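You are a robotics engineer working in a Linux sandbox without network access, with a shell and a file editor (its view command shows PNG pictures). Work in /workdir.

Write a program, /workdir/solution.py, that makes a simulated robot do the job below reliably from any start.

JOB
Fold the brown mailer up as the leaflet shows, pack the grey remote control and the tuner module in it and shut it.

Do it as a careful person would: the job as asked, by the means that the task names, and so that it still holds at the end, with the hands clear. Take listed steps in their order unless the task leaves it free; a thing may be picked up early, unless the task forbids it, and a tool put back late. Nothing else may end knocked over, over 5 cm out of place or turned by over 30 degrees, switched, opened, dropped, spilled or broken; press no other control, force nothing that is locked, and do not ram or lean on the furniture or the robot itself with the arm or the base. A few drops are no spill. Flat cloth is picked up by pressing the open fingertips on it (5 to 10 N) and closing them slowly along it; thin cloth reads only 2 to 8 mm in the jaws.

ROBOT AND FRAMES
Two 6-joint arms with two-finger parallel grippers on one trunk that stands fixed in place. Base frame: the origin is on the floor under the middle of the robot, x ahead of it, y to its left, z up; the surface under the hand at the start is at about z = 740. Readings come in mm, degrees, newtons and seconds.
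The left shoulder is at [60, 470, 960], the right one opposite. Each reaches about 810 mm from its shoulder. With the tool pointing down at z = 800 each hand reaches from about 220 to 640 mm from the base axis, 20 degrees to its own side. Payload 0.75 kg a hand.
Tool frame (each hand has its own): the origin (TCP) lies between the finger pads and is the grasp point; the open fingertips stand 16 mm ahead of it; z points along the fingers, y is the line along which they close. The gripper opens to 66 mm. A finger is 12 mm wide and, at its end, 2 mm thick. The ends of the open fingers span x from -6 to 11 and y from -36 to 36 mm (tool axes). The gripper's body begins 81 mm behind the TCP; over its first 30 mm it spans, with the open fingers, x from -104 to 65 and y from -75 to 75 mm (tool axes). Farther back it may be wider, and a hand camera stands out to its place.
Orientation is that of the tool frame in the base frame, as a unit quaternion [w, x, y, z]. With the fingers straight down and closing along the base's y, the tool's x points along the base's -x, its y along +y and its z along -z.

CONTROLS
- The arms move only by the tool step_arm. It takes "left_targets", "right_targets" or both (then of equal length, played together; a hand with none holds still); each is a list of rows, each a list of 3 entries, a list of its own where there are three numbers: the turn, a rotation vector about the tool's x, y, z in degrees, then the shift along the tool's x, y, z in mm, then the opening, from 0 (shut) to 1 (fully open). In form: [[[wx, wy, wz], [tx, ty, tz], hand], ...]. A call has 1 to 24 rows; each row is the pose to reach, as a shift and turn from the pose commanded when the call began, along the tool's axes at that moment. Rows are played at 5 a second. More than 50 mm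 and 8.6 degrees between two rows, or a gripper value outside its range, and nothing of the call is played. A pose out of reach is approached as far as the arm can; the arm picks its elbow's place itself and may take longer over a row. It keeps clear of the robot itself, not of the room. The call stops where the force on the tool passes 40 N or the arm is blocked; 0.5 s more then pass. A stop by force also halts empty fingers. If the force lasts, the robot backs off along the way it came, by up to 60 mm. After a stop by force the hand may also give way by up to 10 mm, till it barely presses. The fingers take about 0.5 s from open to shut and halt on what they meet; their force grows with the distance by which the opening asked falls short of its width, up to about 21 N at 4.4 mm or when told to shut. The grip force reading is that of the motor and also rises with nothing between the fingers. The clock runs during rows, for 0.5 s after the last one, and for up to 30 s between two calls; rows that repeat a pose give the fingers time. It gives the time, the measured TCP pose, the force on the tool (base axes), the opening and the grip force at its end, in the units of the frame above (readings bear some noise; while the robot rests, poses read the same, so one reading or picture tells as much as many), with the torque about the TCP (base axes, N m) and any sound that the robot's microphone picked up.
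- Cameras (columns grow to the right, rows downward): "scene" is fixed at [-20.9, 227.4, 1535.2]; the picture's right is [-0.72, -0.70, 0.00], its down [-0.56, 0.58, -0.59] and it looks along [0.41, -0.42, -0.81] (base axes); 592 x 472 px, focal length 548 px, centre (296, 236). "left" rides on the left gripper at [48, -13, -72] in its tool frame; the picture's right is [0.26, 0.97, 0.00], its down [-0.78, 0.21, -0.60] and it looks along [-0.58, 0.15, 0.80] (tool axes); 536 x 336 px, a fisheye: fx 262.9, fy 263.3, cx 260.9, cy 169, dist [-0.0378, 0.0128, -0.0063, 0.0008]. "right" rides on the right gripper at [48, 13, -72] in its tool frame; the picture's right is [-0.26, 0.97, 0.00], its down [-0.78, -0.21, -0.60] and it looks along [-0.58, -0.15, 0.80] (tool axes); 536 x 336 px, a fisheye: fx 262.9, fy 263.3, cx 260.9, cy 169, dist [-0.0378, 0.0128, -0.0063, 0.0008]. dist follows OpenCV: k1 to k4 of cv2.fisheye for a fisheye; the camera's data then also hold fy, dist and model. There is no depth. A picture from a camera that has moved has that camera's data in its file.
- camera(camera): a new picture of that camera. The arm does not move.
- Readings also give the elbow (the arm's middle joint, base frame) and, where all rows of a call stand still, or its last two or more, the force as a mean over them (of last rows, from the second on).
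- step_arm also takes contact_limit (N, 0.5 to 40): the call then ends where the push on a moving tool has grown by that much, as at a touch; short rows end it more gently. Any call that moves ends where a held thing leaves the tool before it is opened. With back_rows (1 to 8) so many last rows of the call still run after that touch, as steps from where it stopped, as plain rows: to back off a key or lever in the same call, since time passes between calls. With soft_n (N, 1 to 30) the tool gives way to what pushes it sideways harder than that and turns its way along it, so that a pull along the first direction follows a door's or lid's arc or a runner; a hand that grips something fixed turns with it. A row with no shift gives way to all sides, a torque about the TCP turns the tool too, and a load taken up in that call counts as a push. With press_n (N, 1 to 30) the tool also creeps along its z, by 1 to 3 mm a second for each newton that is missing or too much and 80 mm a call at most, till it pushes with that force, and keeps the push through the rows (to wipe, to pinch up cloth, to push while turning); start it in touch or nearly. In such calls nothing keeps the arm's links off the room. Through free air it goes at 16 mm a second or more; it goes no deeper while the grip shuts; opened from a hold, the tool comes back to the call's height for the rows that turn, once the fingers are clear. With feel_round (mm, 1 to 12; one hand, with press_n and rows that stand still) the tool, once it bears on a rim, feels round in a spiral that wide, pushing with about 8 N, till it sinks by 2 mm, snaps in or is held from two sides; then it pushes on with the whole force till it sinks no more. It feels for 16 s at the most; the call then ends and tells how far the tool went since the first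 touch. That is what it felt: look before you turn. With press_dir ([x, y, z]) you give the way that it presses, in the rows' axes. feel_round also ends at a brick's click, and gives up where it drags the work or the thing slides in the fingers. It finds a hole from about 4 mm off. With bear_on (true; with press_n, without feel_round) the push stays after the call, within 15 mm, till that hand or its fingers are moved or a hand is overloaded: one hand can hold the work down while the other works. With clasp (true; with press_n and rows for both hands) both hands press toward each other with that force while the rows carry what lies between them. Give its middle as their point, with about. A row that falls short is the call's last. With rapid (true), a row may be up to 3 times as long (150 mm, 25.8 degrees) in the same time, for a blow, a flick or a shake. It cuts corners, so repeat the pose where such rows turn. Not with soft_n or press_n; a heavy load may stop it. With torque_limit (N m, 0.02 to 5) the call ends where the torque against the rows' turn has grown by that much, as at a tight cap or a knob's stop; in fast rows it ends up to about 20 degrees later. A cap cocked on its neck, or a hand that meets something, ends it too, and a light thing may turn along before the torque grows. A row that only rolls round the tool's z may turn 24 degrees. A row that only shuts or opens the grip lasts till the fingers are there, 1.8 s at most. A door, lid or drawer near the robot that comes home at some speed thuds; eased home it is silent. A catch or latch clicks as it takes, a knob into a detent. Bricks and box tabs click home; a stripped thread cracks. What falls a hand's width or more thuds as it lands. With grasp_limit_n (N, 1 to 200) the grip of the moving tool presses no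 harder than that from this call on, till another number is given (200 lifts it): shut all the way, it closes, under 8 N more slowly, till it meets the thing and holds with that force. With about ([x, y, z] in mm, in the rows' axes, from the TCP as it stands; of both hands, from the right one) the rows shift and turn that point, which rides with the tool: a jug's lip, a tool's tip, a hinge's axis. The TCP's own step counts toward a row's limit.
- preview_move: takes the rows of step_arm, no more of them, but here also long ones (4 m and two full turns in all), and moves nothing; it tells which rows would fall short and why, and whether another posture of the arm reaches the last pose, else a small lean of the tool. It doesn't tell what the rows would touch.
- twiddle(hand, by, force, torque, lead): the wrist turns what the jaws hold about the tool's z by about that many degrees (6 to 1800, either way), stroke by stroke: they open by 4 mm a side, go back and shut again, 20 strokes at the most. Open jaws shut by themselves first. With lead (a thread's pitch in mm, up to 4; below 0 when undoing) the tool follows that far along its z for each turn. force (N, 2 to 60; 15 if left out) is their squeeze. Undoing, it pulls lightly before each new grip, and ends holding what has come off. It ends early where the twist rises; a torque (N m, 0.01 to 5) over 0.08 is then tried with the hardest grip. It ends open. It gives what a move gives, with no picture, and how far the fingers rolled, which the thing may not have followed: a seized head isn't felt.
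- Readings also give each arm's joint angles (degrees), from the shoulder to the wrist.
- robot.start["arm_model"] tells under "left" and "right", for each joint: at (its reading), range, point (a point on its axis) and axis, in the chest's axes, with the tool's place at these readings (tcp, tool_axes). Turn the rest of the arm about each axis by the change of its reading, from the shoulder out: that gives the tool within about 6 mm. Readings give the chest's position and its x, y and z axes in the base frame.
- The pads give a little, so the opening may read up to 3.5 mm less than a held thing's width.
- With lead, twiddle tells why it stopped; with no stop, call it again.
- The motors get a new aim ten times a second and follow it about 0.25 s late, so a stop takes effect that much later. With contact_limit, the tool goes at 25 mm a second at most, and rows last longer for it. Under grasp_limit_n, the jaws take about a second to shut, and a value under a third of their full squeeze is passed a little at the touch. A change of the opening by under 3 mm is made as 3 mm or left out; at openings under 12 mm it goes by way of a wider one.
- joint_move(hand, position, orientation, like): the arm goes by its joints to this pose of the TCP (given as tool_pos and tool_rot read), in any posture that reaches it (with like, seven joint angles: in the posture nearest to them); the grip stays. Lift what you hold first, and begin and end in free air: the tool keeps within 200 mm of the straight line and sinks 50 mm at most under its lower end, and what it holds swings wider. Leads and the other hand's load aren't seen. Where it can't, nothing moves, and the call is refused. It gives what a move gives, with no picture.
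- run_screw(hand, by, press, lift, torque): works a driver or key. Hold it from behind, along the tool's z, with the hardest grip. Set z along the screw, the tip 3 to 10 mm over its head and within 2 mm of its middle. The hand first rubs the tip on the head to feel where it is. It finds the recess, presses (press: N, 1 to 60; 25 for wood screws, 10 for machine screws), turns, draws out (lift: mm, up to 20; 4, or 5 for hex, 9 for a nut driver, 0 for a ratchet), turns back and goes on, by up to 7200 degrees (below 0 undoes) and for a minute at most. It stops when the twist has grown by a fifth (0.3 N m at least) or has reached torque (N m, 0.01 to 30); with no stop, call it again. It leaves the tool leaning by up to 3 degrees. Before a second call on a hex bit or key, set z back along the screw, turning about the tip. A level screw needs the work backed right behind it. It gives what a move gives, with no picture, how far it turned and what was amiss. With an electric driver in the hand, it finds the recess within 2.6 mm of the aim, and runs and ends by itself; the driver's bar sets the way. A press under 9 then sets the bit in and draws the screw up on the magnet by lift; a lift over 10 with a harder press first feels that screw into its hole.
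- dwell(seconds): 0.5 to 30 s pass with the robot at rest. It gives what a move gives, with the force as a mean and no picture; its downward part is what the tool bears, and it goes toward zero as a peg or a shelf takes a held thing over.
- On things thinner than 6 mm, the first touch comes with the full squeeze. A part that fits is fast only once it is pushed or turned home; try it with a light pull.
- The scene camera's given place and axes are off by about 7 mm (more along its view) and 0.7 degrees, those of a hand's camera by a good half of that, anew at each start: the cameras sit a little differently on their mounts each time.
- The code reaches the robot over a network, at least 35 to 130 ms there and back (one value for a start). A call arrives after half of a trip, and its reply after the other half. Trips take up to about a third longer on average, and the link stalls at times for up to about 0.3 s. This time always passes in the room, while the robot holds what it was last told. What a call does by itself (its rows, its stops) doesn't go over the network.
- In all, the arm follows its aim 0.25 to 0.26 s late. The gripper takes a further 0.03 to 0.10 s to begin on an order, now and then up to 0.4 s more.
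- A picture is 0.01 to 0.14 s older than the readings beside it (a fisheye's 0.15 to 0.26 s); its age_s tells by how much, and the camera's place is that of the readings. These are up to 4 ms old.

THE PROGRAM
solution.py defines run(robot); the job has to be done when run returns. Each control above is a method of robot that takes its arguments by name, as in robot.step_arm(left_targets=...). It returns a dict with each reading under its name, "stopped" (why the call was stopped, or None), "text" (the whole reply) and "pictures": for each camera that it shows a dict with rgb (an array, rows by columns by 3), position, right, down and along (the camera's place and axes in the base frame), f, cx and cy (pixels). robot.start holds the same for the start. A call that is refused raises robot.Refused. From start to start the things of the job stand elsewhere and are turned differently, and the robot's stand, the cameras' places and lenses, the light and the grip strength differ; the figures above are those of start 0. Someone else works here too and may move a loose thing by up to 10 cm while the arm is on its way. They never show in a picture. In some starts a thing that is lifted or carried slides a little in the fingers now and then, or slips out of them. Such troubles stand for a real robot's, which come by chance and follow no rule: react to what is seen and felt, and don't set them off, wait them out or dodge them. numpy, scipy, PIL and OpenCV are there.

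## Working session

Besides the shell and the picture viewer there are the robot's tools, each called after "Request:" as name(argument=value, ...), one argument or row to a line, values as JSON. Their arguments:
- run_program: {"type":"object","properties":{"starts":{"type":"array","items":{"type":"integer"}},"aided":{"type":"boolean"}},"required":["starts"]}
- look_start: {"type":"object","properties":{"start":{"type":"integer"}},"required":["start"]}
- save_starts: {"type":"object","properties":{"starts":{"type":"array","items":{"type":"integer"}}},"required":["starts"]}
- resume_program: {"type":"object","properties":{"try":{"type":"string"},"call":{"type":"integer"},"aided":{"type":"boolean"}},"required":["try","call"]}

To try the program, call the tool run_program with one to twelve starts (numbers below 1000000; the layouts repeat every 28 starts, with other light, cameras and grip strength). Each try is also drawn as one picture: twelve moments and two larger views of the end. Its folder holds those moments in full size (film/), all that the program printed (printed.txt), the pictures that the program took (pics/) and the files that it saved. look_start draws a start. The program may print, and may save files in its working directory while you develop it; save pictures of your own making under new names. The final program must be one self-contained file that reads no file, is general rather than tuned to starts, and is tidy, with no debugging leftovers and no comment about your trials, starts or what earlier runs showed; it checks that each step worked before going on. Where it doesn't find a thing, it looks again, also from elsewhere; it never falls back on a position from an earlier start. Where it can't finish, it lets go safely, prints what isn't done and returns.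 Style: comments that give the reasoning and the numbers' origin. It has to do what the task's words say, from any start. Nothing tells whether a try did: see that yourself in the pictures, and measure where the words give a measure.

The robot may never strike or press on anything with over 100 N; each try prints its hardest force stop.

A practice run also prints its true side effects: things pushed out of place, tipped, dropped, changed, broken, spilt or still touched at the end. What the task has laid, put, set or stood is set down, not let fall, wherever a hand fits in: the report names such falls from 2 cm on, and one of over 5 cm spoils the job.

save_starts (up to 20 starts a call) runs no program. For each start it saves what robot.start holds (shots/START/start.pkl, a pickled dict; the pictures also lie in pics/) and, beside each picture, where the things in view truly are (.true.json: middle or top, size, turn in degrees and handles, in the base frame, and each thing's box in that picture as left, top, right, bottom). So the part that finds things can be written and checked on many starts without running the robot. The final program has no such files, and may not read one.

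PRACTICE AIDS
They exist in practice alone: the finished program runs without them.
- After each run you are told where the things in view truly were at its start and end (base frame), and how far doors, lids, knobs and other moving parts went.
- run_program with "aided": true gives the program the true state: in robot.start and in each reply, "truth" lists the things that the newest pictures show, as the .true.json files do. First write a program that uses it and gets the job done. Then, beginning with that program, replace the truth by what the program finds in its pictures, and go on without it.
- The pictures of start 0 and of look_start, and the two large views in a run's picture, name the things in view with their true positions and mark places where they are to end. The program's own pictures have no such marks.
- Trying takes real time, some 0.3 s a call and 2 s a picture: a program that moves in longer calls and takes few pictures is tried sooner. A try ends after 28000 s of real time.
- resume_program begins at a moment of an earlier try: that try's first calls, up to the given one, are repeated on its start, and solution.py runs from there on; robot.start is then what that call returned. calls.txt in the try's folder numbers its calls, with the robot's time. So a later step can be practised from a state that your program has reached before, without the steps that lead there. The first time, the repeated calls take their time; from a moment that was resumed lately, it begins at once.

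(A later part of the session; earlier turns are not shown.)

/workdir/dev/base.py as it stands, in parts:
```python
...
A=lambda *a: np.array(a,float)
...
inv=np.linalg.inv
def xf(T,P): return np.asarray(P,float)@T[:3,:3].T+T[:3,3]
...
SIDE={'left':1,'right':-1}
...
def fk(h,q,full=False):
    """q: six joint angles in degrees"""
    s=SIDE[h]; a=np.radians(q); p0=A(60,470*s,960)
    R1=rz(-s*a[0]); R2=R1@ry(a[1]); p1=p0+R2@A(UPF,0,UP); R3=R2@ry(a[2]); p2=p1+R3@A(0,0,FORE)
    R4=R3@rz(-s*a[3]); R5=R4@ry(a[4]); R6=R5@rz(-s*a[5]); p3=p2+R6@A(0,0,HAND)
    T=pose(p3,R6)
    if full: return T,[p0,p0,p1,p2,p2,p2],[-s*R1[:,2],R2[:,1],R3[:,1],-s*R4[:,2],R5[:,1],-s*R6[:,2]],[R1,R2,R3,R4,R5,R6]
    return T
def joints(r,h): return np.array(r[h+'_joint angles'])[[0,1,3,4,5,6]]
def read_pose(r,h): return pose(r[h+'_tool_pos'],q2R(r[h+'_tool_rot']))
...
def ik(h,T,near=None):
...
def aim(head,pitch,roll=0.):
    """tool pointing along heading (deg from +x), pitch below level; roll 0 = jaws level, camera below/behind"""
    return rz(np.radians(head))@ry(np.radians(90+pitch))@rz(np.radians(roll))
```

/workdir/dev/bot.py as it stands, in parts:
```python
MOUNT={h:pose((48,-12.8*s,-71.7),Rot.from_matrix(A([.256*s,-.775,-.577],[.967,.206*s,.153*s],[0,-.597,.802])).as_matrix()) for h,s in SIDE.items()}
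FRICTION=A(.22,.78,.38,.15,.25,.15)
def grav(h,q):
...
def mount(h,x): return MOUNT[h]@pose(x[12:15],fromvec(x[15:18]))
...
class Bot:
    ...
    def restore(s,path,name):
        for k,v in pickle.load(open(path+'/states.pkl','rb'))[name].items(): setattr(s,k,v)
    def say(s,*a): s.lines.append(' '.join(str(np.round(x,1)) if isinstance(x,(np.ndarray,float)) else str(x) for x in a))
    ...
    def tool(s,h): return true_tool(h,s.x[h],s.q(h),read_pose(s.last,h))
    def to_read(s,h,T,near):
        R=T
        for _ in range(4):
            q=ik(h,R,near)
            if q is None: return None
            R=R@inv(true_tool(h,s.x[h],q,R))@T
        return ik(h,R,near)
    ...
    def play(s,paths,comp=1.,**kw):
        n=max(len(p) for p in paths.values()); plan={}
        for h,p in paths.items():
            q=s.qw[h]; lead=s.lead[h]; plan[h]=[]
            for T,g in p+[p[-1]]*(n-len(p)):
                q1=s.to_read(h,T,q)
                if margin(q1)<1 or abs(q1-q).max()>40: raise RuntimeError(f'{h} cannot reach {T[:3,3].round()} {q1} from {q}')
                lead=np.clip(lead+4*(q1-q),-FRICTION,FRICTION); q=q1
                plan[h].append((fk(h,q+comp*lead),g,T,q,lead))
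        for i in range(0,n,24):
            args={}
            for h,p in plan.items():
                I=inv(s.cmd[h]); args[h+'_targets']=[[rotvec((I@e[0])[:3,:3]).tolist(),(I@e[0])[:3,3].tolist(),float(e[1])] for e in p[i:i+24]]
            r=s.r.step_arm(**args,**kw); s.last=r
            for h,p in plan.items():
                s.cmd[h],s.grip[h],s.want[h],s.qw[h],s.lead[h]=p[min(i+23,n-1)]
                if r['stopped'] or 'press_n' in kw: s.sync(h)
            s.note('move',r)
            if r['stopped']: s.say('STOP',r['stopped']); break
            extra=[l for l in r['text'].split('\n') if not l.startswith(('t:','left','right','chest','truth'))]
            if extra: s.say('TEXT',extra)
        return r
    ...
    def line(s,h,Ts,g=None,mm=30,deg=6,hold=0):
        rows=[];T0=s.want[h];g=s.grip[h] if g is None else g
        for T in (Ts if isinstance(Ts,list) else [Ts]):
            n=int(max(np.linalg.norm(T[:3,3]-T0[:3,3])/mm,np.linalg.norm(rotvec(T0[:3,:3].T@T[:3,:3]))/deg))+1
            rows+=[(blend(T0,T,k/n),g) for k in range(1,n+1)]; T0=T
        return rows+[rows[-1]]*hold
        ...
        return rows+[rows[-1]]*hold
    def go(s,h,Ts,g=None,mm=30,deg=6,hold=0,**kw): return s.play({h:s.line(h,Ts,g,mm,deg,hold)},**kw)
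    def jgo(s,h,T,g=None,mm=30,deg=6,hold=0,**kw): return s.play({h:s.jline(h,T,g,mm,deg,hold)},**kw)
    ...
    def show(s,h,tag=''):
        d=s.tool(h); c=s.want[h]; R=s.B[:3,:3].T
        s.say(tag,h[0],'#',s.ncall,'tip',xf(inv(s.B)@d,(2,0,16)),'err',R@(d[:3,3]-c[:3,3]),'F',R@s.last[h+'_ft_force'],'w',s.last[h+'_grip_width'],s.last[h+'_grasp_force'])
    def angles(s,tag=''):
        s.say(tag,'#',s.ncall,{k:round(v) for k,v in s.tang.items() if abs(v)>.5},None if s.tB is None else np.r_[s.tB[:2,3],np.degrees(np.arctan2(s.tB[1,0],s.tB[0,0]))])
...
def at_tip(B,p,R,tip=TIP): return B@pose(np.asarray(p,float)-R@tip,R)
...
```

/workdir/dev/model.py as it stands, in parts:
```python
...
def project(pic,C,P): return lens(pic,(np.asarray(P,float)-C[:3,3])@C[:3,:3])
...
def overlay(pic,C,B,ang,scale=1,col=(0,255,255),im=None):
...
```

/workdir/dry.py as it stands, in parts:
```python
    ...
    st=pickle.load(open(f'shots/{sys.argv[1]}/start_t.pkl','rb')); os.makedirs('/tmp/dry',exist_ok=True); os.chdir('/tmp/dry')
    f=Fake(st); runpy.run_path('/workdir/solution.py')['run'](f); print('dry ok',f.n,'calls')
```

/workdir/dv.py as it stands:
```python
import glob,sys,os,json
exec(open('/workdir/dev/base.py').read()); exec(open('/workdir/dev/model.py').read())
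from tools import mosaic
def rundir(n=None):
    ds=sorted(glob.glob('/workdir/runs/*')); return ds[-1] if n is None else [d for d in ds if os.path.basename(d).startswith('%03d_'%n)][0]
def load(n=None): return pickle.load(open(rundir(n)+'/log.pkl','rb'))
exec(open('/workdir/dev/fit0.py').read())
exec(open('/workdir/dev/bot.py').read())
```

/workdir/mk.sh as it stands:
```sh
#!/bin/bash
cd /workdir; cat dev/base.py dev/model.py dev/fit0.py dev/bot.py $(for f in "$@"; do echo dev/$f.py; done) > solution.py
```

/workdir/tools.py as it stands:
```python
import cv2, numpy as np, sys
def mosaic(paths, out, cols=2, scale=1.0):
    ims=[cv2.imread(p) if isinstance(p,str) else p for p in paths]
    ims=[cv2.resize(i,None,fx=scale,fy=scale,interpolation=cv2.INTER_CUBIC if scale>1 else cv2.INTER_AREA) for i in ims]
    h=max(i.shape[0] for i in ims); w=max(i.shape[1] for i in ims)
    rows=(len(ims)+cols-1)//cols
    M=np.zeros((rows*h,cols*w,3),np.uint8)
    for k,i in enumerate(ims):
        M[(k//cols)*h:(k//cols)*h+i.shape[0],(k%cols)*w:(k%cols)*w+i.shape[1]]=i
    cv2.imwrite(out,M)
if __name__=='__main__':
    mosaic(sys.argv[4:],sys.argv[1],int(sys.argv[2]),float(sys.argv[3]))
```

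```bash
cd /workdir; d=$(ls -d runs/* | tail -1); cut -c1-220 $d/say.txt; python3 - <<'E'
from dv import *
L=load(); ims=[]
P=[e for e in L if e['kind']=='pic' and e['cam']=='left'][-7:]
for e in P:
    pic=e['r']['pictures']['left']; C=e['tool']['left']@mount('left',e['x']['left']); T=e['tool']['right']
    im=cv2.resize(np.clip(pic['rgb'][...,::-1].astype(float)**.6*9.2,0,255).astype(np.uint8),None,fx=2,fy=2,interpolation=cv2.INTER_CUBIC)
    for y in (-33*e['grip']['right'],33*e['grip']['right']):
      for x in(-3,7):
        u=(project(pic,C,xf(T,[x,y,16]))+.5)*2; cv2.circle(im,tuple(u.astype(int)),2,(0,0,255),-1)
    ims.append(im[100:,150:950])
mosaic(ims[:6],'v/a.png',2,1)
E
```

```text
view left 254 0.2 [10.3  6.1  9.2  4.8  0.4 -0.3]
view left 216 0.1 [ 2.4  1.6  4.2 -0.1  0.4 -0.4]
view left 266 0.2 [-5.1  0.4  5.3 -0.2 -0.7  0. ]
view left 214 0.2 [-1.   0.   0.1  0.3  0.2  0.1]
view left 199 0.2 [ 0.1  0.2 -0.1  0.  -0.2  0.2]
view left 221 0.2 [-1.2  0.3  0.5 -0.   0.1  0.1]
view left 187 0.2 [ 1.1 -0.5 -0.8  0.4 -0.4  0.1]
view left 147 0.1 [ 0.1 -0.2  1.6 -0.3 -0.1 -0.2]
view left 227 0.2 [ 0.4 -0.5  0.  -0.1 -0.  -0. ]
left [ 0.  -0.2 -0.4  2.7  4.1 -0.3  0.  -0.  -2.  -0.2  0.8 -0.  -0.3 -5.3 11.3  0.1  0.2  0.2  0.  -0.  -0.1 -0.1 -0.   0. ] rms 0.7
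view right 272 0.2 [ -3.8 -19.3 -14.8  -0.4   3.4  -1. ]
view right 219 0.2 [ 6.6 -4.5 -3.7 -0.4 -0.7 -0.9]
view right 261 0.2 [ 1.9  0.3  1.4 -0.3  0.1 -0.4]
view right 219 0.2 [0.3 0.3 0.2 0.  0.  0.1]
view right 197 0.2 [-0.4  0.4 -0.2  0.2 -0.  -0.1]
view right 220 0.3 [ 0.2  0.   0.5 -0.  -0.1 -0.1]
view right 178 0.2 [-1.3  0.4 -0.4  0.1  0.2 -0. ]
view right 140 0.1 [-0.4  0.1  1.3 -0.   0.   0. ]
view right 227 0.2 [-0.5 -0.8  0.1 -0.1  0.1 -0. ]
right [ 0.  -0.2 -0.   1.  -1.6 -4.4 -5.7 -2.5 -2.   0.2  0.1  0.   2.8 -0.6  1.   0.3 -0.1 -0.2 -0.  -0.  -0.   0.1  0.   0. ] rms 0.6
B [369.6  -2.2 740. ] 0.9
MARK cal call 42
 r # 46 tip [ 62.6 -10.   93.2] err [-0.6  0.6 -3.2] F [-4.8 -4.6  2.2] w 66.1 0.1
 r # 49 tip [62.5 -9.5 93.2] err [-0.6  1.1 -3.2] F [-6.2 -3.8  1.2] w 0.0 15.8
 r # 52 tip [61.7 -6.  95.3] err [-0.1  2.4 -2.5] F [-1.6 -0.9  2. ] w 0.0 15.6
 r # 55 tip [61.8 -6.  95. ] err [-0.1  2.4 -2.8] F [-1.5 -1.6  1.2] w 65.5 0.1
 r # 58 tip [ 63.8 -15.   90.4] err [-0.7  0.2 -4.5] F [-0.8 -2.3  1.7] w 32.5 0.2
 r # 61 tip [ 62.8 -16.3  88.8] err [-0.6  1.4 -5.4] F [0.2 1.2 1.6] w 32.5 0.0
 r # 65 tip [64.  -8.4 94.5] err [-0.2 -0.6 -4.5] F [ 6.6  6.2 -3.7] w 32.5 0.1
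```

View /workdir/v/a.png

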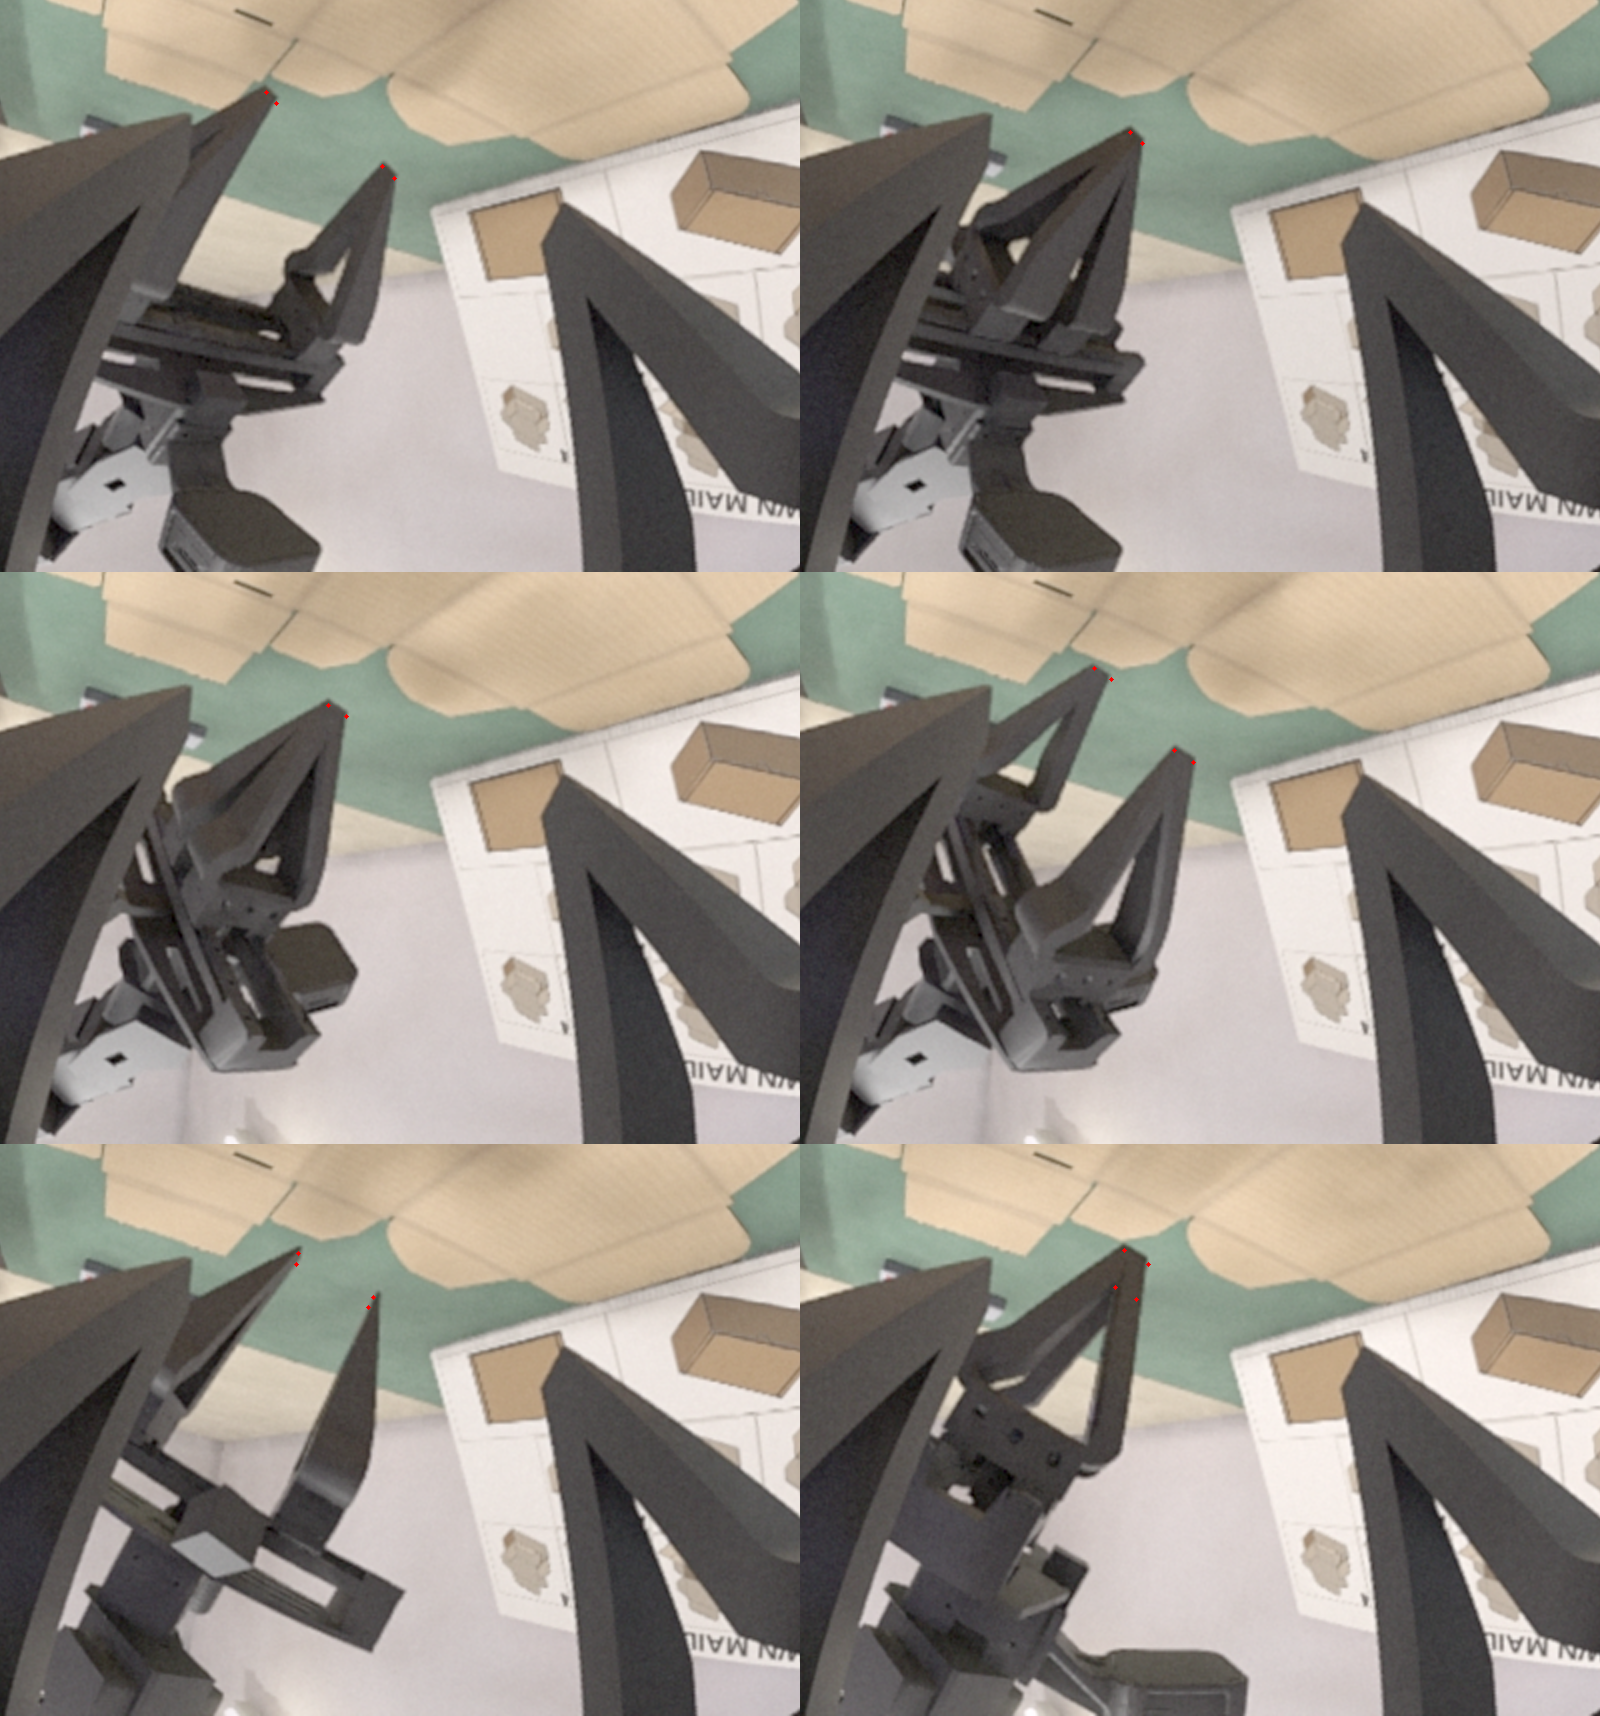

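```bash
cd /workdir; python3 - <<'E'
from dv import *
L=load(8)
P=[e for e in L if e['kind']=='pic' and e['cam']!='scene'][-14:]
xs=np.arange(-50,50.1,1);ys=np.arange(-3,50.1,1);zs=np.arange(-90,22.1,1)
G=np.stack(np.meshgrid(xs,ys,zs,indexing='ij'),-1).reshape(-1,3); keep=np.ones(len(G),bool)
for e in P:
    h=e['cam']; pic=e['r']['pictures'][h]; C=e['tool'][h]@mount(h,e['x'][h]); T=e['tool']['right']
    m=cv2.GaussianBlur(pic['rgb'],(0,0),.6).max(-1)<95; m=cv2.dilate(m.astype(np.uint8),np.ones((2,2),np.uint8))
    w=e['read']['right_grip_width']/2
    for sg in(1,-1):
        uv=project(pic,C,xf(T,(G+[0,w,0])*[1,sg,1])); keep&=map_coordinates(m,uv.T[::-1],order=0,cval=1)>0
V=keep.reshape(len(xs),len(ys),len(zs))
from scipy.ndimage import label
lab,_=label(V); V=lab==np.argmax(np.bincount(lab.ravel())[1:])+1
for k in range(len(zs)-1,-1,-4):
    S=V[:,:,k]
    if S.any():
        i,j=np.nonzero(S); print(zs[k],'x',xs[i].min(),xs[i].max(),'y',ys[j].min(),ys[j].max(), 'x at outer',xs[i[j>=j.max()-1]].min(),xs[i[j>=j.max()-1]].max())
mosaic([np.repeat((V.any(a).T*255).astype(np.uint8)[...,None],3,2) for a in(1,0)],'v/a.png',2,3)
E
```

```text
18.0 x 0.0 6.0 y 1.0 2.0 x at outer 0.0 6.0
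14.0 x -4.0 8.0 y 0.0 6.0 x at outer 1.0 5.0
10.0 x -5.0 10.0 y 1.0 8.0 x at outer -1.0 5.0
6.0 x -8.0 11.0 y 1.0 11.0 x at outer -1.0 4.0
2.0 x -9.0 11.0 y 1.0 13.0 x at outer -2.0 4.0
-2.0 x -11.0 13.0 y 2.0 15.0 x at outer -4.0 5.0
-6.0 x -12.0 14.0 y 2.0 17.0 x at outer -5.0 -1.0
-10.0 x -14.0 15.0 y 3.0 19.0 x at outer -5.0 -2.0
-14.0 x -15.0 16.0 y 3.0 21.0 x at outer -5.0 -5.0
-18.0 x -17.0 17.0 y 4.0 20.0 x at outer -12.0 11.0
-22.0 x -19.0 18.0 y 4.0 22.0 x at outer -14.0 12.0
-26.0 x -20.0 19.0 y 5.0 24.0 x at outer -15.0 13.0
-30.0 x -21.0 20.0 y 5.0 24.0 x at outer 13.0 15.0
-34.0 x -23.0 21.0 y 6.0 26.0 x at outer 13.0 15.0
-38.0 x -24.0 22.0 y 6.0 27.0 x at outer -21.0 18.0
-42.0 x -26.0 24.0 y 6.0 28.0 x at outer -21.0 21.0
-46.0 x -27.0 27.0 y 6.0 29.0 x at outer -22.0 20.0
-50.0 x -27.0 30.0 y 7.0 31.0 x at outer -2.0 3.0
-54.0 x -25.0 30.0 y 7.0 31.0 x at outer -4.0 7.0
-58.0 x -20.0 30.0 y 8.0 33.0 x at outer -18.0 -8.0
-62.0 x -19.0 22.0 y 8.0 33.0 x at outer -15.0 -5.0
-66.0 x -19.0 25.0 y 8.0 33.0 x at outer -19.0 -7.0
-70.0 x -19.0 37.0 y 8.0 39.0 x at outer 23.0 28.0
-74.0 x -19.0 38.0 y -3.0 50.0 x at outer -4.0 22.0
-78.0 x -17.0 37.0 y -3.0 50.0 x at outer -6.0 21.0
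-82.0 x -17.0 32.0 y -3.0 50.0 x at outer -8.0 21.0
-86.0 x -15.0 38.0 y 3.0 48.0 x at outer -12.0 23.0
-90.0 x -15.0 43.0 y 3.0 46.0 x at outer -15.0 20.0
```

View /workdir/v/a.png

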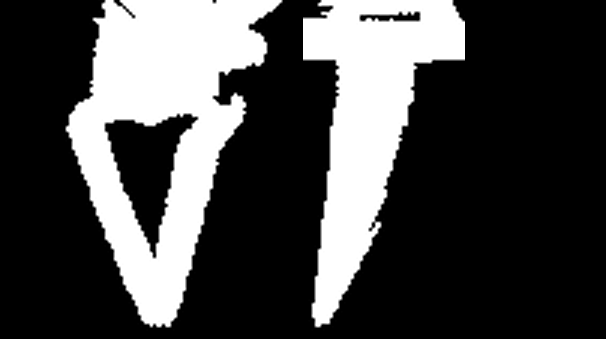

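```bash
cd /workdir; cat > dev/hl.py <<'E'
def hand_at(b,h,p,hd,pt,rl,g=0.,finger=0):
    """pose in the box frame, given as for the left side and mirrored for the right hand. finger=+1: tip of the finger at mirrored +y"""
    s=SIDE[h]; return at_tip(b.B,A(p[0],p[1]*s,p[2]),aim(hd*s,pt,rl*s),A(2,finger*s*(33*g+1),16.5))
def hold_down(b,h,p,hd=-75,pt=60,rl=0,depth=18):
    b.jgo(h,hand_at(b,h,(p[0],p[1],p[2]+60),hd,pt,rl),0.)
    b.go(h,hand_at(b,h,(p[0],p[1],p[2]+3),hd,pt,rl),mm=15)
    b.go(h,hand_at(b,h,(p[0],p[1],p[2]-depth),hd,pt,rl),mm=8); b.show(h,'hold')
def st(b,h,tag='',pics=()):
    for c in pics: b.pic(c)
    b.show(h,tag); b.angles('   ')
E
cat > dev/e4.py <<'E'
def main(b):
    b.restore('/workdir/runs/008_start10','cal')
    hold_down(b,'left',(0,40,3)); h='right'; g=.4
    P=lambda y,z,pt=42: hand_at(b,h,(0,y,z),-90,pt,-90,g,1)
    b.jgo(h,P(235,60),g); b.go(h,P(235,5),mm=15); st(b,h,'above',['scene',h])
    b.go(h,P(235,-6),mm=5); st(b,h,'down')
    for y in (225,218,210,200,190):
        b.go(h,P(y,-6),mm=4); st(b,h,y,[h])
    for y,z in ((190,5),(188,20),(180,40)):
        b.go(h,P(y,z),mm=5); st(b,h,(y,z),[h])
    b.pic('scene')
    b.go(h,P(250,50),mm=10); st(b,h,'away',[h,'scene'])
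E
./mk.sh hl e4; sed -i 's/f=Fake(st); runpy/\n    if len(sys.argv)>2: st=dict(pickle.load(open(rundir(int(sys.argv[2]))+"\/states.pkl","rb"))[sys.argv[3]]["last"],pictures=st["pictures"],text="")\n    f=Fake(st); runpy/' dry.py; python3 dry.py 10 8 cal; sed -n 40,44p runs/008*/calls.txt
```

```text
dry ok 15 calls
40 85.4 s camera
41 88.7 s step_arm
42 88.8 s camera
43 91.9 s step_arm
44 95.7 s step_arm
```

Request:
resume_program(
  try="008_start10",
  call=42,
  aided=true,
)

```text
start 10: the program ran to its end; ended at 116 s after 28 calls; force stops 1, the hardest at 40 N; side effects: mailer is still touched; picture: runs/009_start10/film.png
truly, at the start (base frame, mm): brown mailer middle [372.0, -4.0, 741.0], turned -90.0 degrees; grey remote control middle [371.0, -353.0, 749.0], turned 87.0 degrees; brown mailer inside top [376.0, -3.0, 743.0], turned -90.0 degrees; tuner module middle [395.0, 300.0, 748.0], turned 51.0 degrees; brown mailer right front ear middle [287.0, -119.0, 741.0], turned to -0.0 degrees (shut 90.0, open 0.0); brown mailer right outer wall middle [372.0, -128.0, 741.0], turned to -0.0 degrees (shut 90.0, open 0.0); brown mailer right wall top middle [373.0, -161.0, 741.0], turned to 0.0 degrees (shut 90.0, open 0.0); brown mailer right inner wall middle [373.0, -195.0, 741.0], turned to 0.0 degrees (shut 90.0, open 0.0); brown mailer left front ear middle [285.0, 111.0, 741.0], turned to -0.0 degrees (shut 90.0, open 0.0); brown mailer front wall middle [285.0, -4.0, 741.0], turned to 0.0 degrees (shut 90.0, open 0.0); brown mailer left outer wall middle [371.0, 120.0, 741.0], turned to -0.0 degrees (shut 90.0, open 0.0); brown mailer right back ear middle [458.0, -118.0, 741.0], turned to 0.0 degrees (shut 90.0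, open 0.0); brown mailer left wall top middle [370.0, 154.0, 741.0], turned to 0.0 degrees (shut 90.0, open 0.0); brown mailer left inner wall middle [370.0, 188.0, 741.0], turned to 0.0 degrees (shut 90.0, open 0.0); brown mailer back wall middle [459.0, -3.0, 741.0], turned to -0.0 degrees (shut 90.0, open 0.0); brown mailer left back ear middle [456.0, 112.0, 741.0], turned to 0.0 degrees (shut 90.0, open 0.0)
truly, at the end (base frame, mm): brown mailer middle [377.0, -12.0, 741.0], turned -90.0 degrees; grey remote control middle [381.0, -315.0, 749.0], turned 87.0 degrees; brown mailer inside top [381.0, -12.0, 743.0], turned -90.0 degrees; tuner module middle [395.0, 300.0, 748.0], turned 51.0 degrees; brown mailer left outer wall middle [377.0, 112.0, 742.0], turned to 0.1 degrees (shut 90.0, open 0.0); brown mailer right inner wall middle [377.0, -203.0, 742.0], turned to 0.0 degrees (shut 90.0, open 0.0); brown mailer front wall middle [290.0, -12.0, 742.0], turned to 0.2 degrees (shut 90.0, open 0.0); brown mailer back wall middle [464.0, -12.0, 741.0], turned to -0.0 degrees (shut 90.0, open 0.0); brown mailer right wall top middle [377.0, -170.0, 742.0], turned to -0.1 degrees (shut 90.0, open 0.0); brown mailer left front ear middle [291.0, 102.0, 742.0], turned to 0.0 degrees (shut 90.0, open 0.0); brown mailer left back ear middle [463.0, 103.0, 742.0], turned to 0.0 degrees (shut 90.0, open 0.0); brown mailer left wall top middle [377.0, 146.0, 742.0], turned to -0.0 degrees (shut 90.0, open 0.0); brown mailer right outer wall middle [377.0, -136.0, 742.0], turned to 0.1 degrees (shut 90.0, open 0.0); brown mailer left inner wall middle [377.0, 179.0, 742.0], turned to -0.0 degrees (shut 90.0, open 0.0); brown mailer right front ear middle [292.0, -127.0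, 742.0], turned to -0.0 degrees (shut 90.0, open 0.0); brown mailer right back ear middle [463.0, -127.0, 742.0], turned to 0.0 degrees (shut 90.0, open 0.0)
truly, parts that move: brown mailer right front ear turns from 90 (shut) to 0 (open) degrees: -0 at the start, -0 to -0 on the way, -0 at the end; brown mailer right outer wall turns from 90 (shut) to 0 (open) degrees: -0 at the start, -0 to 0.1 on the way, 0.1 at the end; brown mailer right wall top turns from 90 (shut) to 0 (open) degrees: 0 at the start, -0.1 to 0 on the way, -0.1 at the end; brown mailer right inner wall turns from 90 (shut) to 0 (open) degrees: 0 at the start, 0 to 0 on the way, 0 at the end; brown mailer left front ear turns from 90 (shut) to 0 (open) degrees: -0 at the start, -0 to -0 on the way, 0 at the end; brown mailer front wall turns from 90 (shut) to 0 (open) degrees: 0 at the start, 0 to 0.2 on the way, 0.2 at the end; brown mailer left outer wall turns from 90 (shut) to 0 (open) degrees: -0 at the start, -0 to 0.1 on the way, 0.1 at the end; brown mailer right back ear turns from 90 (shut) to 0 (open) degrees: 0 at the start, 0 to 0 on the way, 0 at the end
```

```bash
cd /workdir; d=$(ls -d runs/* | tail -1); echo $d; cut -c1-220 $d/say.txt
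```

```text
runs/009_start10
hold l # 45 tip [ 5.8 31.3  6.4] err [ 5.6 -8.4 20.7] F [-10.3  14.9  26.2] w 0.0 15.5
above r # 49 tip [   0.2 -225.    15.6] err [ 0.3  0.9 -0.3] F [-5.3 -1.5  4.9] w 26.0 0.0
    # 49 {} [378. -12.   1.]
down r # 50 tip [   4.9 -223.3   13.4] err [4.7 2.4 8.4] F [-10.2  -3.9  25.6] w 26.0 0.0
    # 50 {} [378. -12.   1.]
225 r # 52 tip [   9.7 -220.3   13.9] err [ 9.2 -4.7  8.9] F [-11.6 -10.6  29.9] w 26.0 0.2
    # 52 {} [378. -12.   1.]
STOP stopped in row 2 (right hand): the force on the tool passed its limit at 40 N (the readings are from after the stop); the commanded pose is now the measured one
218 r # 54 tip [  10.4 -219.    14.5] err [0. 0. 0.] F [0.1 0.8 2.9] w 25.8 0.0
    # 54 {} [378. -12.   1.]
TEXT ['stops so far: 1, the hardest at 40 N']
210 r # 56 tip [  13.9 -207.8   14.3] err [13.2 -7.1  9.2] F [-4.9 -7.6 26.4] w 25.2 0.1
    # 56 {} [378. -12.   1.]
TEXT ['stops so far: 1, the hardest at 40 N']
200 r # 58 tip [  13.7 -197.4   14.5] err [13.1 -6.7  9.5] F [-4.2 -6.6 24.7] w 25.2 0.0
    # 58 {} [378. -12.   1.]
TEXT ['stops so far: 1, the hardest at 40 N']
190 r # 60 tip [  13.1 -187.3   14.1] err [12.6 -6.6  9.1] F [-3.  -6.4 21.4] w 24.9 0.0
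    # 60 {} [378. -12.   1.]
TEXT ['stops so far: 1, the hardest at 40 N']
(190, 5) r # 62 tip [  -1.7 -182.2   15. ] err [-1.7 -1.3 -0.9] F [ 4.5  0.8 -6.7] w 26.0 0.1
    # 62 {} [377. -12.   0.]
TEXT ['stops so far: 1, the hardest at 40 N']
(188, 20) r # 64 tip [  -1.8 -179.5   29.8] err [-1.8 -0.6 -1.1] F [ 5.8  1.7 -6.4] w 26.0 0.0
    # 64 {} [377. -12.   0.]
TEXT ['stops so far: 1, the hardest at 40 N']
(180, 40) r # 66 tip [  -1.1 -172.6   47. ] err [-1.1 -1.6 -3.8] F [-1.  -0.3 -5.3] w 26.0 0.0
    # 66 {} [377. -12.   0.]
TEXT ['stops so far: 1, the hardest at 40 N']
away r # 70 tip [  -0.8 -242.1   59.5] err [-0.8 -1.2 -1.4] F [ 4.8  1.6 -6.5] w 26.0 0.1
    # 70 {} [377. -12.   0.]
```

```bash
cd /workdir; python3 - <<'E'
from dv import *
np.set_printoptions(precision=2,suppress=True,linewidth=200)
rows=[]
for n in (4,):
  for e in load(n):
    if e['kind']!='move': continue
    for h in SIDE:
        r=e['r']; q=ik(h,read_pose(r,h),joints(r,h)); qc=ik(h,e['cmd'][h],q)
        if qc is None or abs(qc-q).max()>2.5 or r['stopped']: continue
        T,P,Ax,_=fk(h,q,True); J=np.array([np.r_[np.cross(a,T[:3,3]-p)/1000,a] for a,p in zip(Ax,P)])
        rows.append(np.r_[q-qc,J@np.r_[r[h+'_ft_force'],r[h+'_torque']]])
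R=np.array(rows); print(len(R))
for j in range(6):
    k=np.polyfit(R[:,j],R[:,6+j],1); print(j,k,np.corrcoef(R[:,j],R[:,6+j])[0,1].round(2),R[:,j].std().round(2),R[:,6+j].std().round(2))
for e in load(9):
    if e['kind']=='move':
      for h in SIDE:
        r=e['r']
        if abs(r[h+'_ft_force'][2])>15:
            q=ik(h,read_pose(r,h),joints(r,h)); b=Bot.__new__(Bot); b.x=e['x']; qc=b.to_read(h,e['want'][h],q)
            T,P,Ax,_=fk(h,q,True); J=np.array([np.r_[np.cross(a,T[:3,3]-p)/1000,a] for a,p in zip(Ax,P)])
            print(h,q-qc,J@np.r_[r[h+'_ft_force'],r[h+'_torque']])
d=rundir(9); P=sorted(glob.glob(d+'/pics/*right.png'))
mosaic([P[1],P[4],P[6]]+sorted(glob.glob(d+'/pics/*scene.png'))[-3:],'v/a.png',3,1)
E
```

```text
31
0 [-0.56 -0.13] -0.46 0.29 0.35
1 [ 0.33 -0.03] 0.24 0.39 0.54
2 [ 2.28 -1.1 ] 0.84 0.44 1.19
3 [-0.02  0.02] -0.05 0.33 0.12
4 [-1.27 -0.47] -0.52 0.32 0.78
5 [0.03 0.02] 0.33 0.34 0.03
left [-0.05 -1.94 -0.65 -0.02  0.68  0.81] [ 0.09 -9.98 -0.3   0.19  1.2   0.15]
left [-0.05 -1.87 -0.79 -0.24  0.76  0.95] [ 0.07 -9.86 -0.54  0.21  1.05  0.16]
left [ 0.01 -1.84 -0.83 -0.82  0.69  1.53] [  0.11 -10.68  -1.26   0.21   0.9    0.1 ]
left [-0.04 -1.79 -0.83  0.1   0.62  0.59] [  0.48 -10.19  -1.3    0.22   0.91   0.1 ]
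right [ 0.08 -1.07 -0.32 -0.1   0.3   1.95] [ 0.59 -6.98  0.94 -0.57  1.5   0.18]
left [-0.04 -1.77 -0.87  0.04  0.64  0.66] [  0.77 -10.39  -1.29   0.25   0.96   0.11]
right [-1.28 -1.02 -0.16  0.28  0.65  0.49] [-1.05 -8.02  1.49 -1.02  1.52  0.09]
right [-1.69 -1.08 -0.12  0.92  0.3  -0.74] [-1.22 -8.12 -0.84 -0.23  1.56  0.1 ]
right [-1.67 -1.07 -0.19  0.69  0.39 -0.68] [-0.93 -7.79 -1.04 -0.21  1.54  0.05]
right [-1.6  -1.06 -0.29  0.14  0.31 -0.32] [-1.15 -7.01 -1.2  -0.02  1.38  0.04]
```

View /workdir/v/a.png

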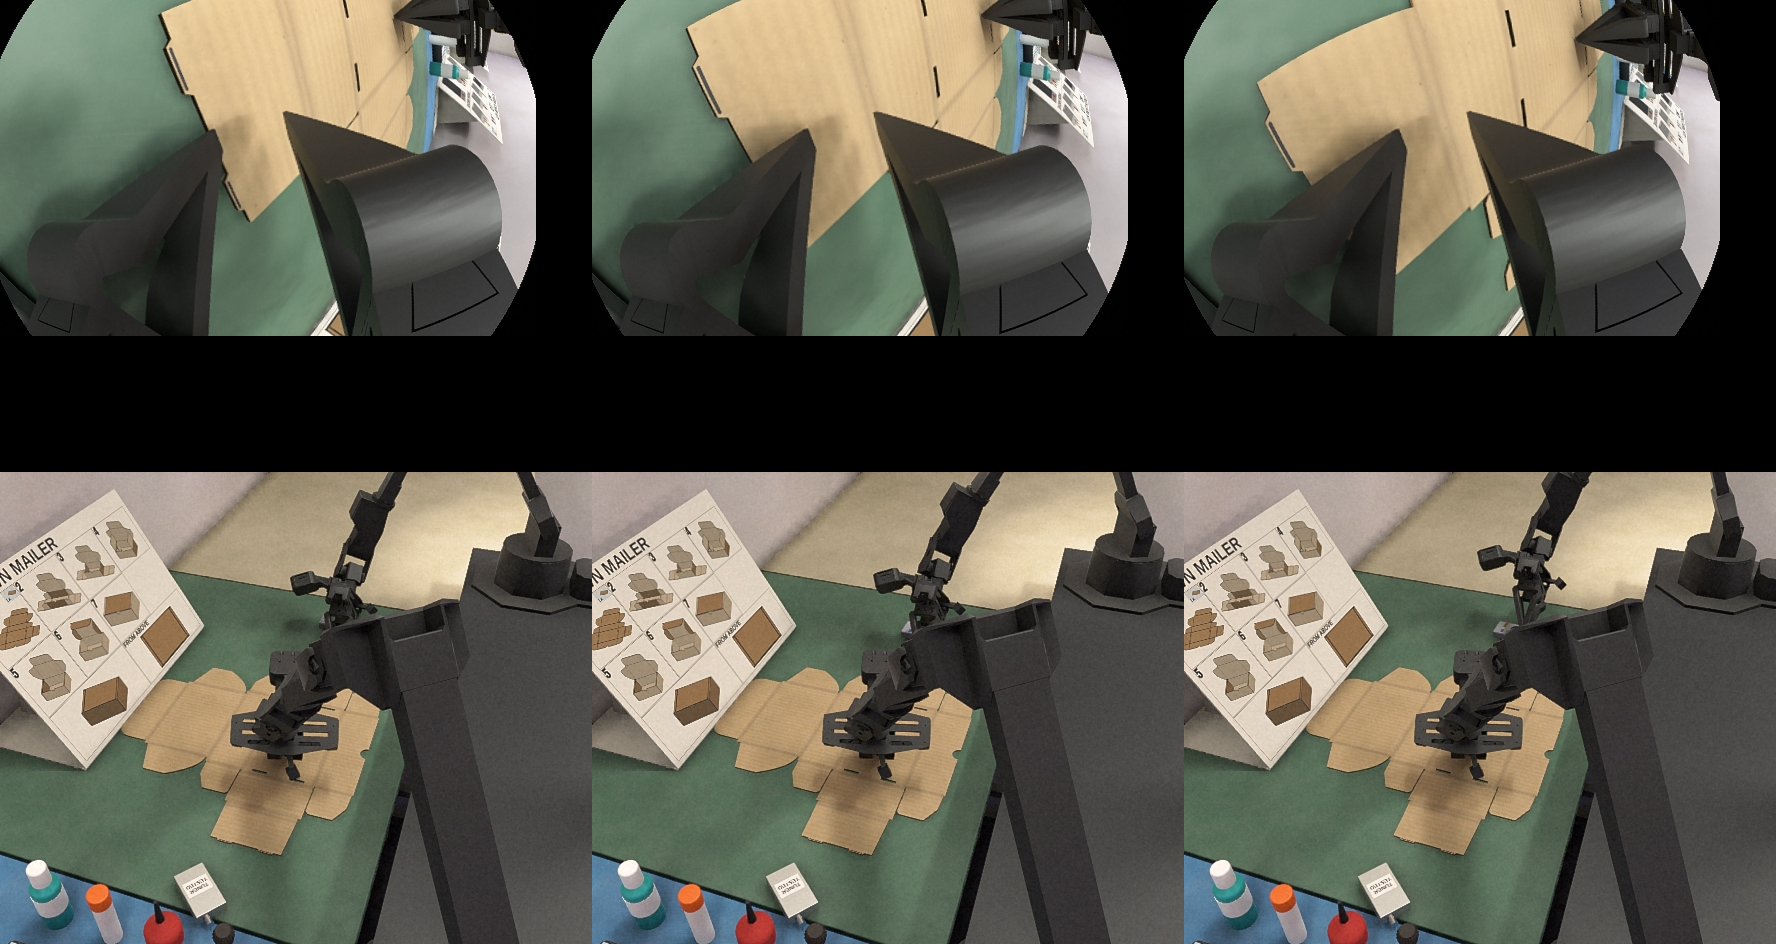

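```bash
cd /workdir; python3 - <<'E'
s=open('dev/bot.py').read()
s=s.replace("FRICTION=A(.22,.78,.38,.15,.25,.15)","""FRICTION=A(.22,.6,.35,.15,.25,.15)
STIFF=A(.75,4.7,4.,.19,.7,.19)
def give(h,q,F):
    T,P,Ax,_=fk(h,q,True); tip=xf(T,(0,0,16))
    return np.array([np.cross(a,tip-p)@F/1000 for a,p in zip(Ax,P)])/STIFF""")
s=s.replace("for T,g in p+[p[-1]]*(n-len(p)):","for T,g,*F in p+[p[-1]]*(n-len(p)):")
s=s.replace("plan[h].append((fk(h,q+comp*lead),g,T,q,lead))","plan[h].append((fk(h,q+comp*lead+(give(h,q,F[0]) if F else 0)),g,T,q,lead))")
s=s.replace("def go(s,h,Ts,g=None,mm=30,deg=6,hold=0,**kw): return s.play({h:s.line(h,Ts,g,mm,deg,hold)},**kw)","""def go(s,h,Ts,g=None,mm=30,deg=6,hold=0,F=None,**kw):
        rows=s.line(h,Ts,g,mm,deg,hold)
        return s.play({h:rows if F is None else [r+(s.B[:3,:3]@A(*F),) for r in rows]},**kw)""")
s=s.replace("('t:','left','right','chest','truth')","('t:','left','right','chest','truth','stops so far')")
open('dev/bot.py','w').write(s)
s=open('dev/hl.py').read()
s=s.replace("depth=18","F=12").replace("b.go(h,hand_at(b,h,(p[0],p[1],p[2]-depth),hd,pt,rl),mm=8); b.show(h,'hold')","T=hand_at(b,h,p,hd,pt,rl); b.play({h:[(T,0.,A(0,0,-F*k)) for k in (.2,.4,.7,1)]}); b.show(h,'hold')").replace("p[2]+3)","p[2]+6)")
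s+='''def tipz(b,h,f=1):
    return xf(inv(b.B)@b.tool(h),A(2,f*SIDE[h]*(b.last[h+'_grip_width']/2+1),16.5))*[1,SIDE[h],1]
def st(b,h,tag='',pics=(),f=1):
    for c in pics: b.pic(c)
    b.say(tag,h[0],'#',b.ncall,'tip',tipz(b,h,f),'F',b.B[:3,:3].T@b.last[h+'_ft_force'],'w',b.last[h+'_grip_width'],{k:round(v) for k,v in b.tang.items() if abs(v)>.5},b.tB[:2,3],np.degrees(np.arctan2(b.tB[1,0],b.tB[0,0])))
'''
open('dev/hl.py','w').write(s)
E
cat > dev/e4.py <<'E'
def main(b):
    b.restore('/workdir/runs/008_start10','cal')
    hold_down(b,'left',(0,40,4)); h='right'; g=.4
    P=lambda y,z,pt=50: hand_at(b,h,(0,y,z),-90,pt,-90,g,1)
    b.jgo(h,P(235,60),g); b.go(h,P(235,8),mm=15); st(b,h,'above',[h])
    b.go(h,P(235,0),mm=3,F=(0,0,-2)); st(b,h,'down')
    for y in (228,222,216,210,200,190):
        b.go(h,P(y,0),mm=3,F=(0,0,-2)); st(b,h,y,[h])
    for y,z in ((190,5),(188,20),(180,40)):
        b.go(h,P(y,z),mm=5); st(b,h,(y,z),[h])
    b.pic('scene')
    b.go(h,P(250,50),mm=10); st(b,h,'away',[h,'scene'])
E
./mk.sh hl e4; python3 dry.py 10 8 cal; cat > rs.sh <<'E'
#!/bin/bash
cd /workdir; d=$(ls -d runs/* | tail -1); echo $d; cut -c1-${1:-240} $d/say.txt
E
chmod +x rs.sh
```

```text
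dry ok 16 calls
```

Request:
resume_program(
  try="008_start10",
  call=42,
  aided=true,
)

```text
start 10: the program ran to its end; ended at 116 s after 29 calls; force stops 0; side effects: mailer is still touched; picture: runs/010_start10/film.png
truly, at the start (base frame, mm): brown mailer middle [372.0, -4.0, 741.0], turned -90.0 degrees; grey remote control middle [371.0, -353.0, 749.0], turned 87.0 degrees; brown mailer inside top [376.0, -3.0, 743.0], turned -90.0 degrees; tuner module middle [395.0, 300.0, 748.0], turned 51.0 degrees; brown mailer right front ear middle [287.0, -119.0, 741.0], turned to -0.0 degrees (shut 90.0, open 0.0); brown mailer right outer wall middle [372.0, -128.0, 741.0], turned to -0.0 degrees (shut 90.0, open 0.0); brown mailer right wall top middle [373.0, -161.0, 741.0], turned to 0.0 degrees (shut 90.0, open 0.0); brown mailer right inner wall middle [373.0, -195.0, 741.0], turned to 0.0 degrees (shut 90.0, open 0.0); brown mailer left front ear middle [285.0, 111.0, 741.0], turned to -0.0 degrees (shut 90.0, open 0.0); brown mailer front wall middle [285.0, -4.0, 741.0], turned to 0.0 degrees (shut 90.0, open 0.0); brown mailer left outer wall middle [371.0, 120.0, 741.0], turned to -0.0 degrees (shut 90.0, open 0.0); brown mailer right back ear middle [458.0, -118.0, 741.0], turned to 0.0 degrees (shut 90.0, open 0.0); brown mailer left wall top middle [370.0, 154.0, 741.0], turned to 0.0 degrees (shut 90.0, open 0.0); brown mailer left inner wall middle [370.0, 188.0, 741.0], turned to 0.0 degrees (shut 90.0, open 0.0); brown mailer back wall middle [459.0, -3.0, 741.0], turned to -0.0 degrees (shut 90.0, open 0.0); brown mailer left back ear middle [456.0, 112.0, 741.0], turned to 0.0 degrees (shut 90.0, open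 0.0)
truly, at the end (base frame, mm): brown mailer middle [375.0, -1.0, 741.0], turned -88.0 degrees; grey remote control middle [371.0, -353.0, 749.0], turned 87.0 degrees; brown mailer inside top [379.0, 0.0, 743.0], turned -88.0 degrees; tuner module middle [395.0, 300.0, 748.0], turned 51.0 degrees; brown mailer left outer wall middle [372.0, 123.0, 742.0], turned to 0.6 degrees (shut 90.0, open 0.0); brown mailer right inner wall middle [380.0, -192.0, 743.0], turned to 0.9 degrees (shut 90.0, open 0.0); brown mailer front wall middle [289.0, -3.0, 742.0], turned to 0.2 degrees (shut 90.0, open 0.0); brown mailer back wall middle [462.0, 2.0, 742.0], turned to 0.0 degrees (shut 90.0, open 0.0); brown mailer left front ear middle [287.0, 112.0, 742.0], turned to 0.0 degrees (shut 90.0, open 0.0); brown mailer left back ear middle [458.0, 117.0, 742.0], turned to 0.0 degrees (shut 90.0, open 0.0); brown mailer left wall top middle [371.0, 157.0, 742.0], turned to -0.0 degrees (shut 90.0, open 0.0); brown mailer right wall top middle [380.0, -158.0, 742.0], turned to 0.9 degrees (shut 90.0, open 0.0); brown mailer right outer wall middle [379.0, -125.0, 741.0], turned to 0.0 degrees (shut 90.0, open 0.0); brown mailer left inner wall middle [370.0, 190.0, 743.0], turned to -0.0 degrees (shut 90.0, open 0.0); brown mailer right front ear middle [293.0, -118.0, 742.0], turned to 0.0 degrees (shut 90.0, open 0.0); brown mailer right back ear middle [464.0, -113.0, 742.0], turned to 0.1 degrees (shut 90.0, open 0.0)
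truly, parts that move: brown mailer right front ear turns from 90 (shut) to 0 (open) degrees: -0 at the start, -0 to -0 on the way, 0 at the end; brown mailer right outer wall turns from 90 (shut) to 0 (open) degrees: -0 at the start, -0 to -0 on the way, 0 at the end; brown mailer right wall top turns from 90 (shut) to 0 (open) degrees: 0 at the start, 0 to 1 on the way, 0.9 at the end; brown mailer right inner wall turns from 90 (shut) to 0 (open) degrees: 0 at the start, 0 to 0.9 on the way, 0.9 at the end; brown mailer left front ear turns from 90 (shut) to 0 (open) degrees: -0 at the start, -0 to -0 on the way, 0 at the end; brown mailer front wall turns from 90 (shut) to 0 (open) degrees: 0 at the start, 0 to 0.2 on the way, 0.2 at the end; brown mailer left outer wall turns from 90 (shut) to 0 (open) degrees: -0 at the start, -0 to 0.7 on the way, 0.6 at the end; brown mailer right back ear turns from 90 (shut) to 0 (open) degrees: 0 at the start, 0 to 0.1 on the way, 0.1 at the end
```

```bash
cd /workdir; ./rs.sh
```

```text
runs/010_start10
hold l # 45 tip [-0.9 39.9  6.1] err [-0.7 -0.4  1.7] F [-3.9  6.5 18.1] w 0.0 15.5
above r # 48 tip [ -0.2 234.1   8.5] F [-5.3 -2.6  2.7] w 26.0 {} [372.  -5.] 0.0
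down r # 49 tip [  0.2 235.1   0.8] F [-6.2 -5.8 10.7] w 25.5 {} [372.  -5.] 0.0
228 r # 51 tip [  2.  233.9   0.5] F [-8.6 -9.2 14.1] w 25.5 {} [372.  -5.] 0.0
222 r # 53 tip [  4.  230.    0.5] F [ -8.4 -12.1  18. ] w 25.8 {} [372.  -5.] 0.0
216 r # 55 tip [  5.6 226.4   0.7] F [ -7.5 -11.5  15.1] w 25.5 {} [372.  -5.] 0.0
210 r # 57 tip [  9.1 222.1   0.5] F [ -3.7 -11.4  11.3] w 26.3 {} [372.  -5.] 0.0
200 r # 59 tip [ 12.  220.9   0.6] F [ -9.5 -19.1  18.7] w 26.6 {} [373.  -3.] 1.0
190 r # 61 tip [ 15.9 218.3   0.3] F [-10.9 -23.8  21.2] w 26.9 {'outerL': 1} [375.  -1.] 2.0
(190, 5) r # 63 tip [ 16.4 218.2   0.4] F [  5.1 -13.3  -5.6] w 28.6 {'outerL': 1} [375.   0.] 2.0
(188, 20) r # 65 tip [ -7.3 184.2  17.3] F [ 1.9  1.1 -5. ] w 26.0 {'outerL': 1, 'topR': 1, 'innerR': 1} [375.   0.] 2.0
(180, 40) r # 67 tip [ -1.3 177.5  38.5] F [-0.2 -0.2 -5.2] w 26.0 {'outerL': 1, 'topR': 1, 'innerR': 1} [375.  -1.] 2.0
away r # 71 tip [ -0.2 246.8  50.4] F [ 6.   1.9 -4.9] w 26.0 {'outerL': 1, 'topR': 1, 'innerR': 1} [375.  -1.] 2.0
```

```bash
cd /workdir; cat >> dv.py <<'E'
def sheet(n=None,cam=None,idx=None,crop=None,scale=1,cols=3,over=False,out='/workdir/v/a.png',calls=None):
    ims=[]
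    P=[e for e in load(n) if e['kind']=='pic' and (cam is None or e['cam'] in cam) and (calls is None or e['ncall'] in calls)]
    for e in (P if idx is None else [P[i] for i in idx]):
        h=e['cam']; pic=e['r']['pictures'][h]; im=np.clip(pic['rgb'][...,::-1].astype(float)**.8*3.2,0,255).astype(np.uint8)
        if h=='scene' and crop is None: im=im[68:404,28:564]
        if over and h!='scene': im=overlay(pic,e['tool'][h]@mount(h,e['x'][h]),e['B'],e['tang'],im=im.copy())
        if crop: im=im[crop[1]:crop[3],crop[0]:crop[2]]
        im=cv2.resize(im,None,fx=scale,fy=scale,interpolation=cv2.INTER_CUBIC if scale>1 else cv2.INTER_AREA); cv2.putText(im,f"{e['ncall']}{h[0]}",(3,14),0,.5,(0,255,255),1); ims.append(im)
    mosaic(ims,out,cols,1)
E
python3 -c "
from dv import *
sheet(cam=['right'],idx=[3,4,5,6,7,8],crop=(130,40,330,220),scale=2.4)"
```

```text
(no output)
```

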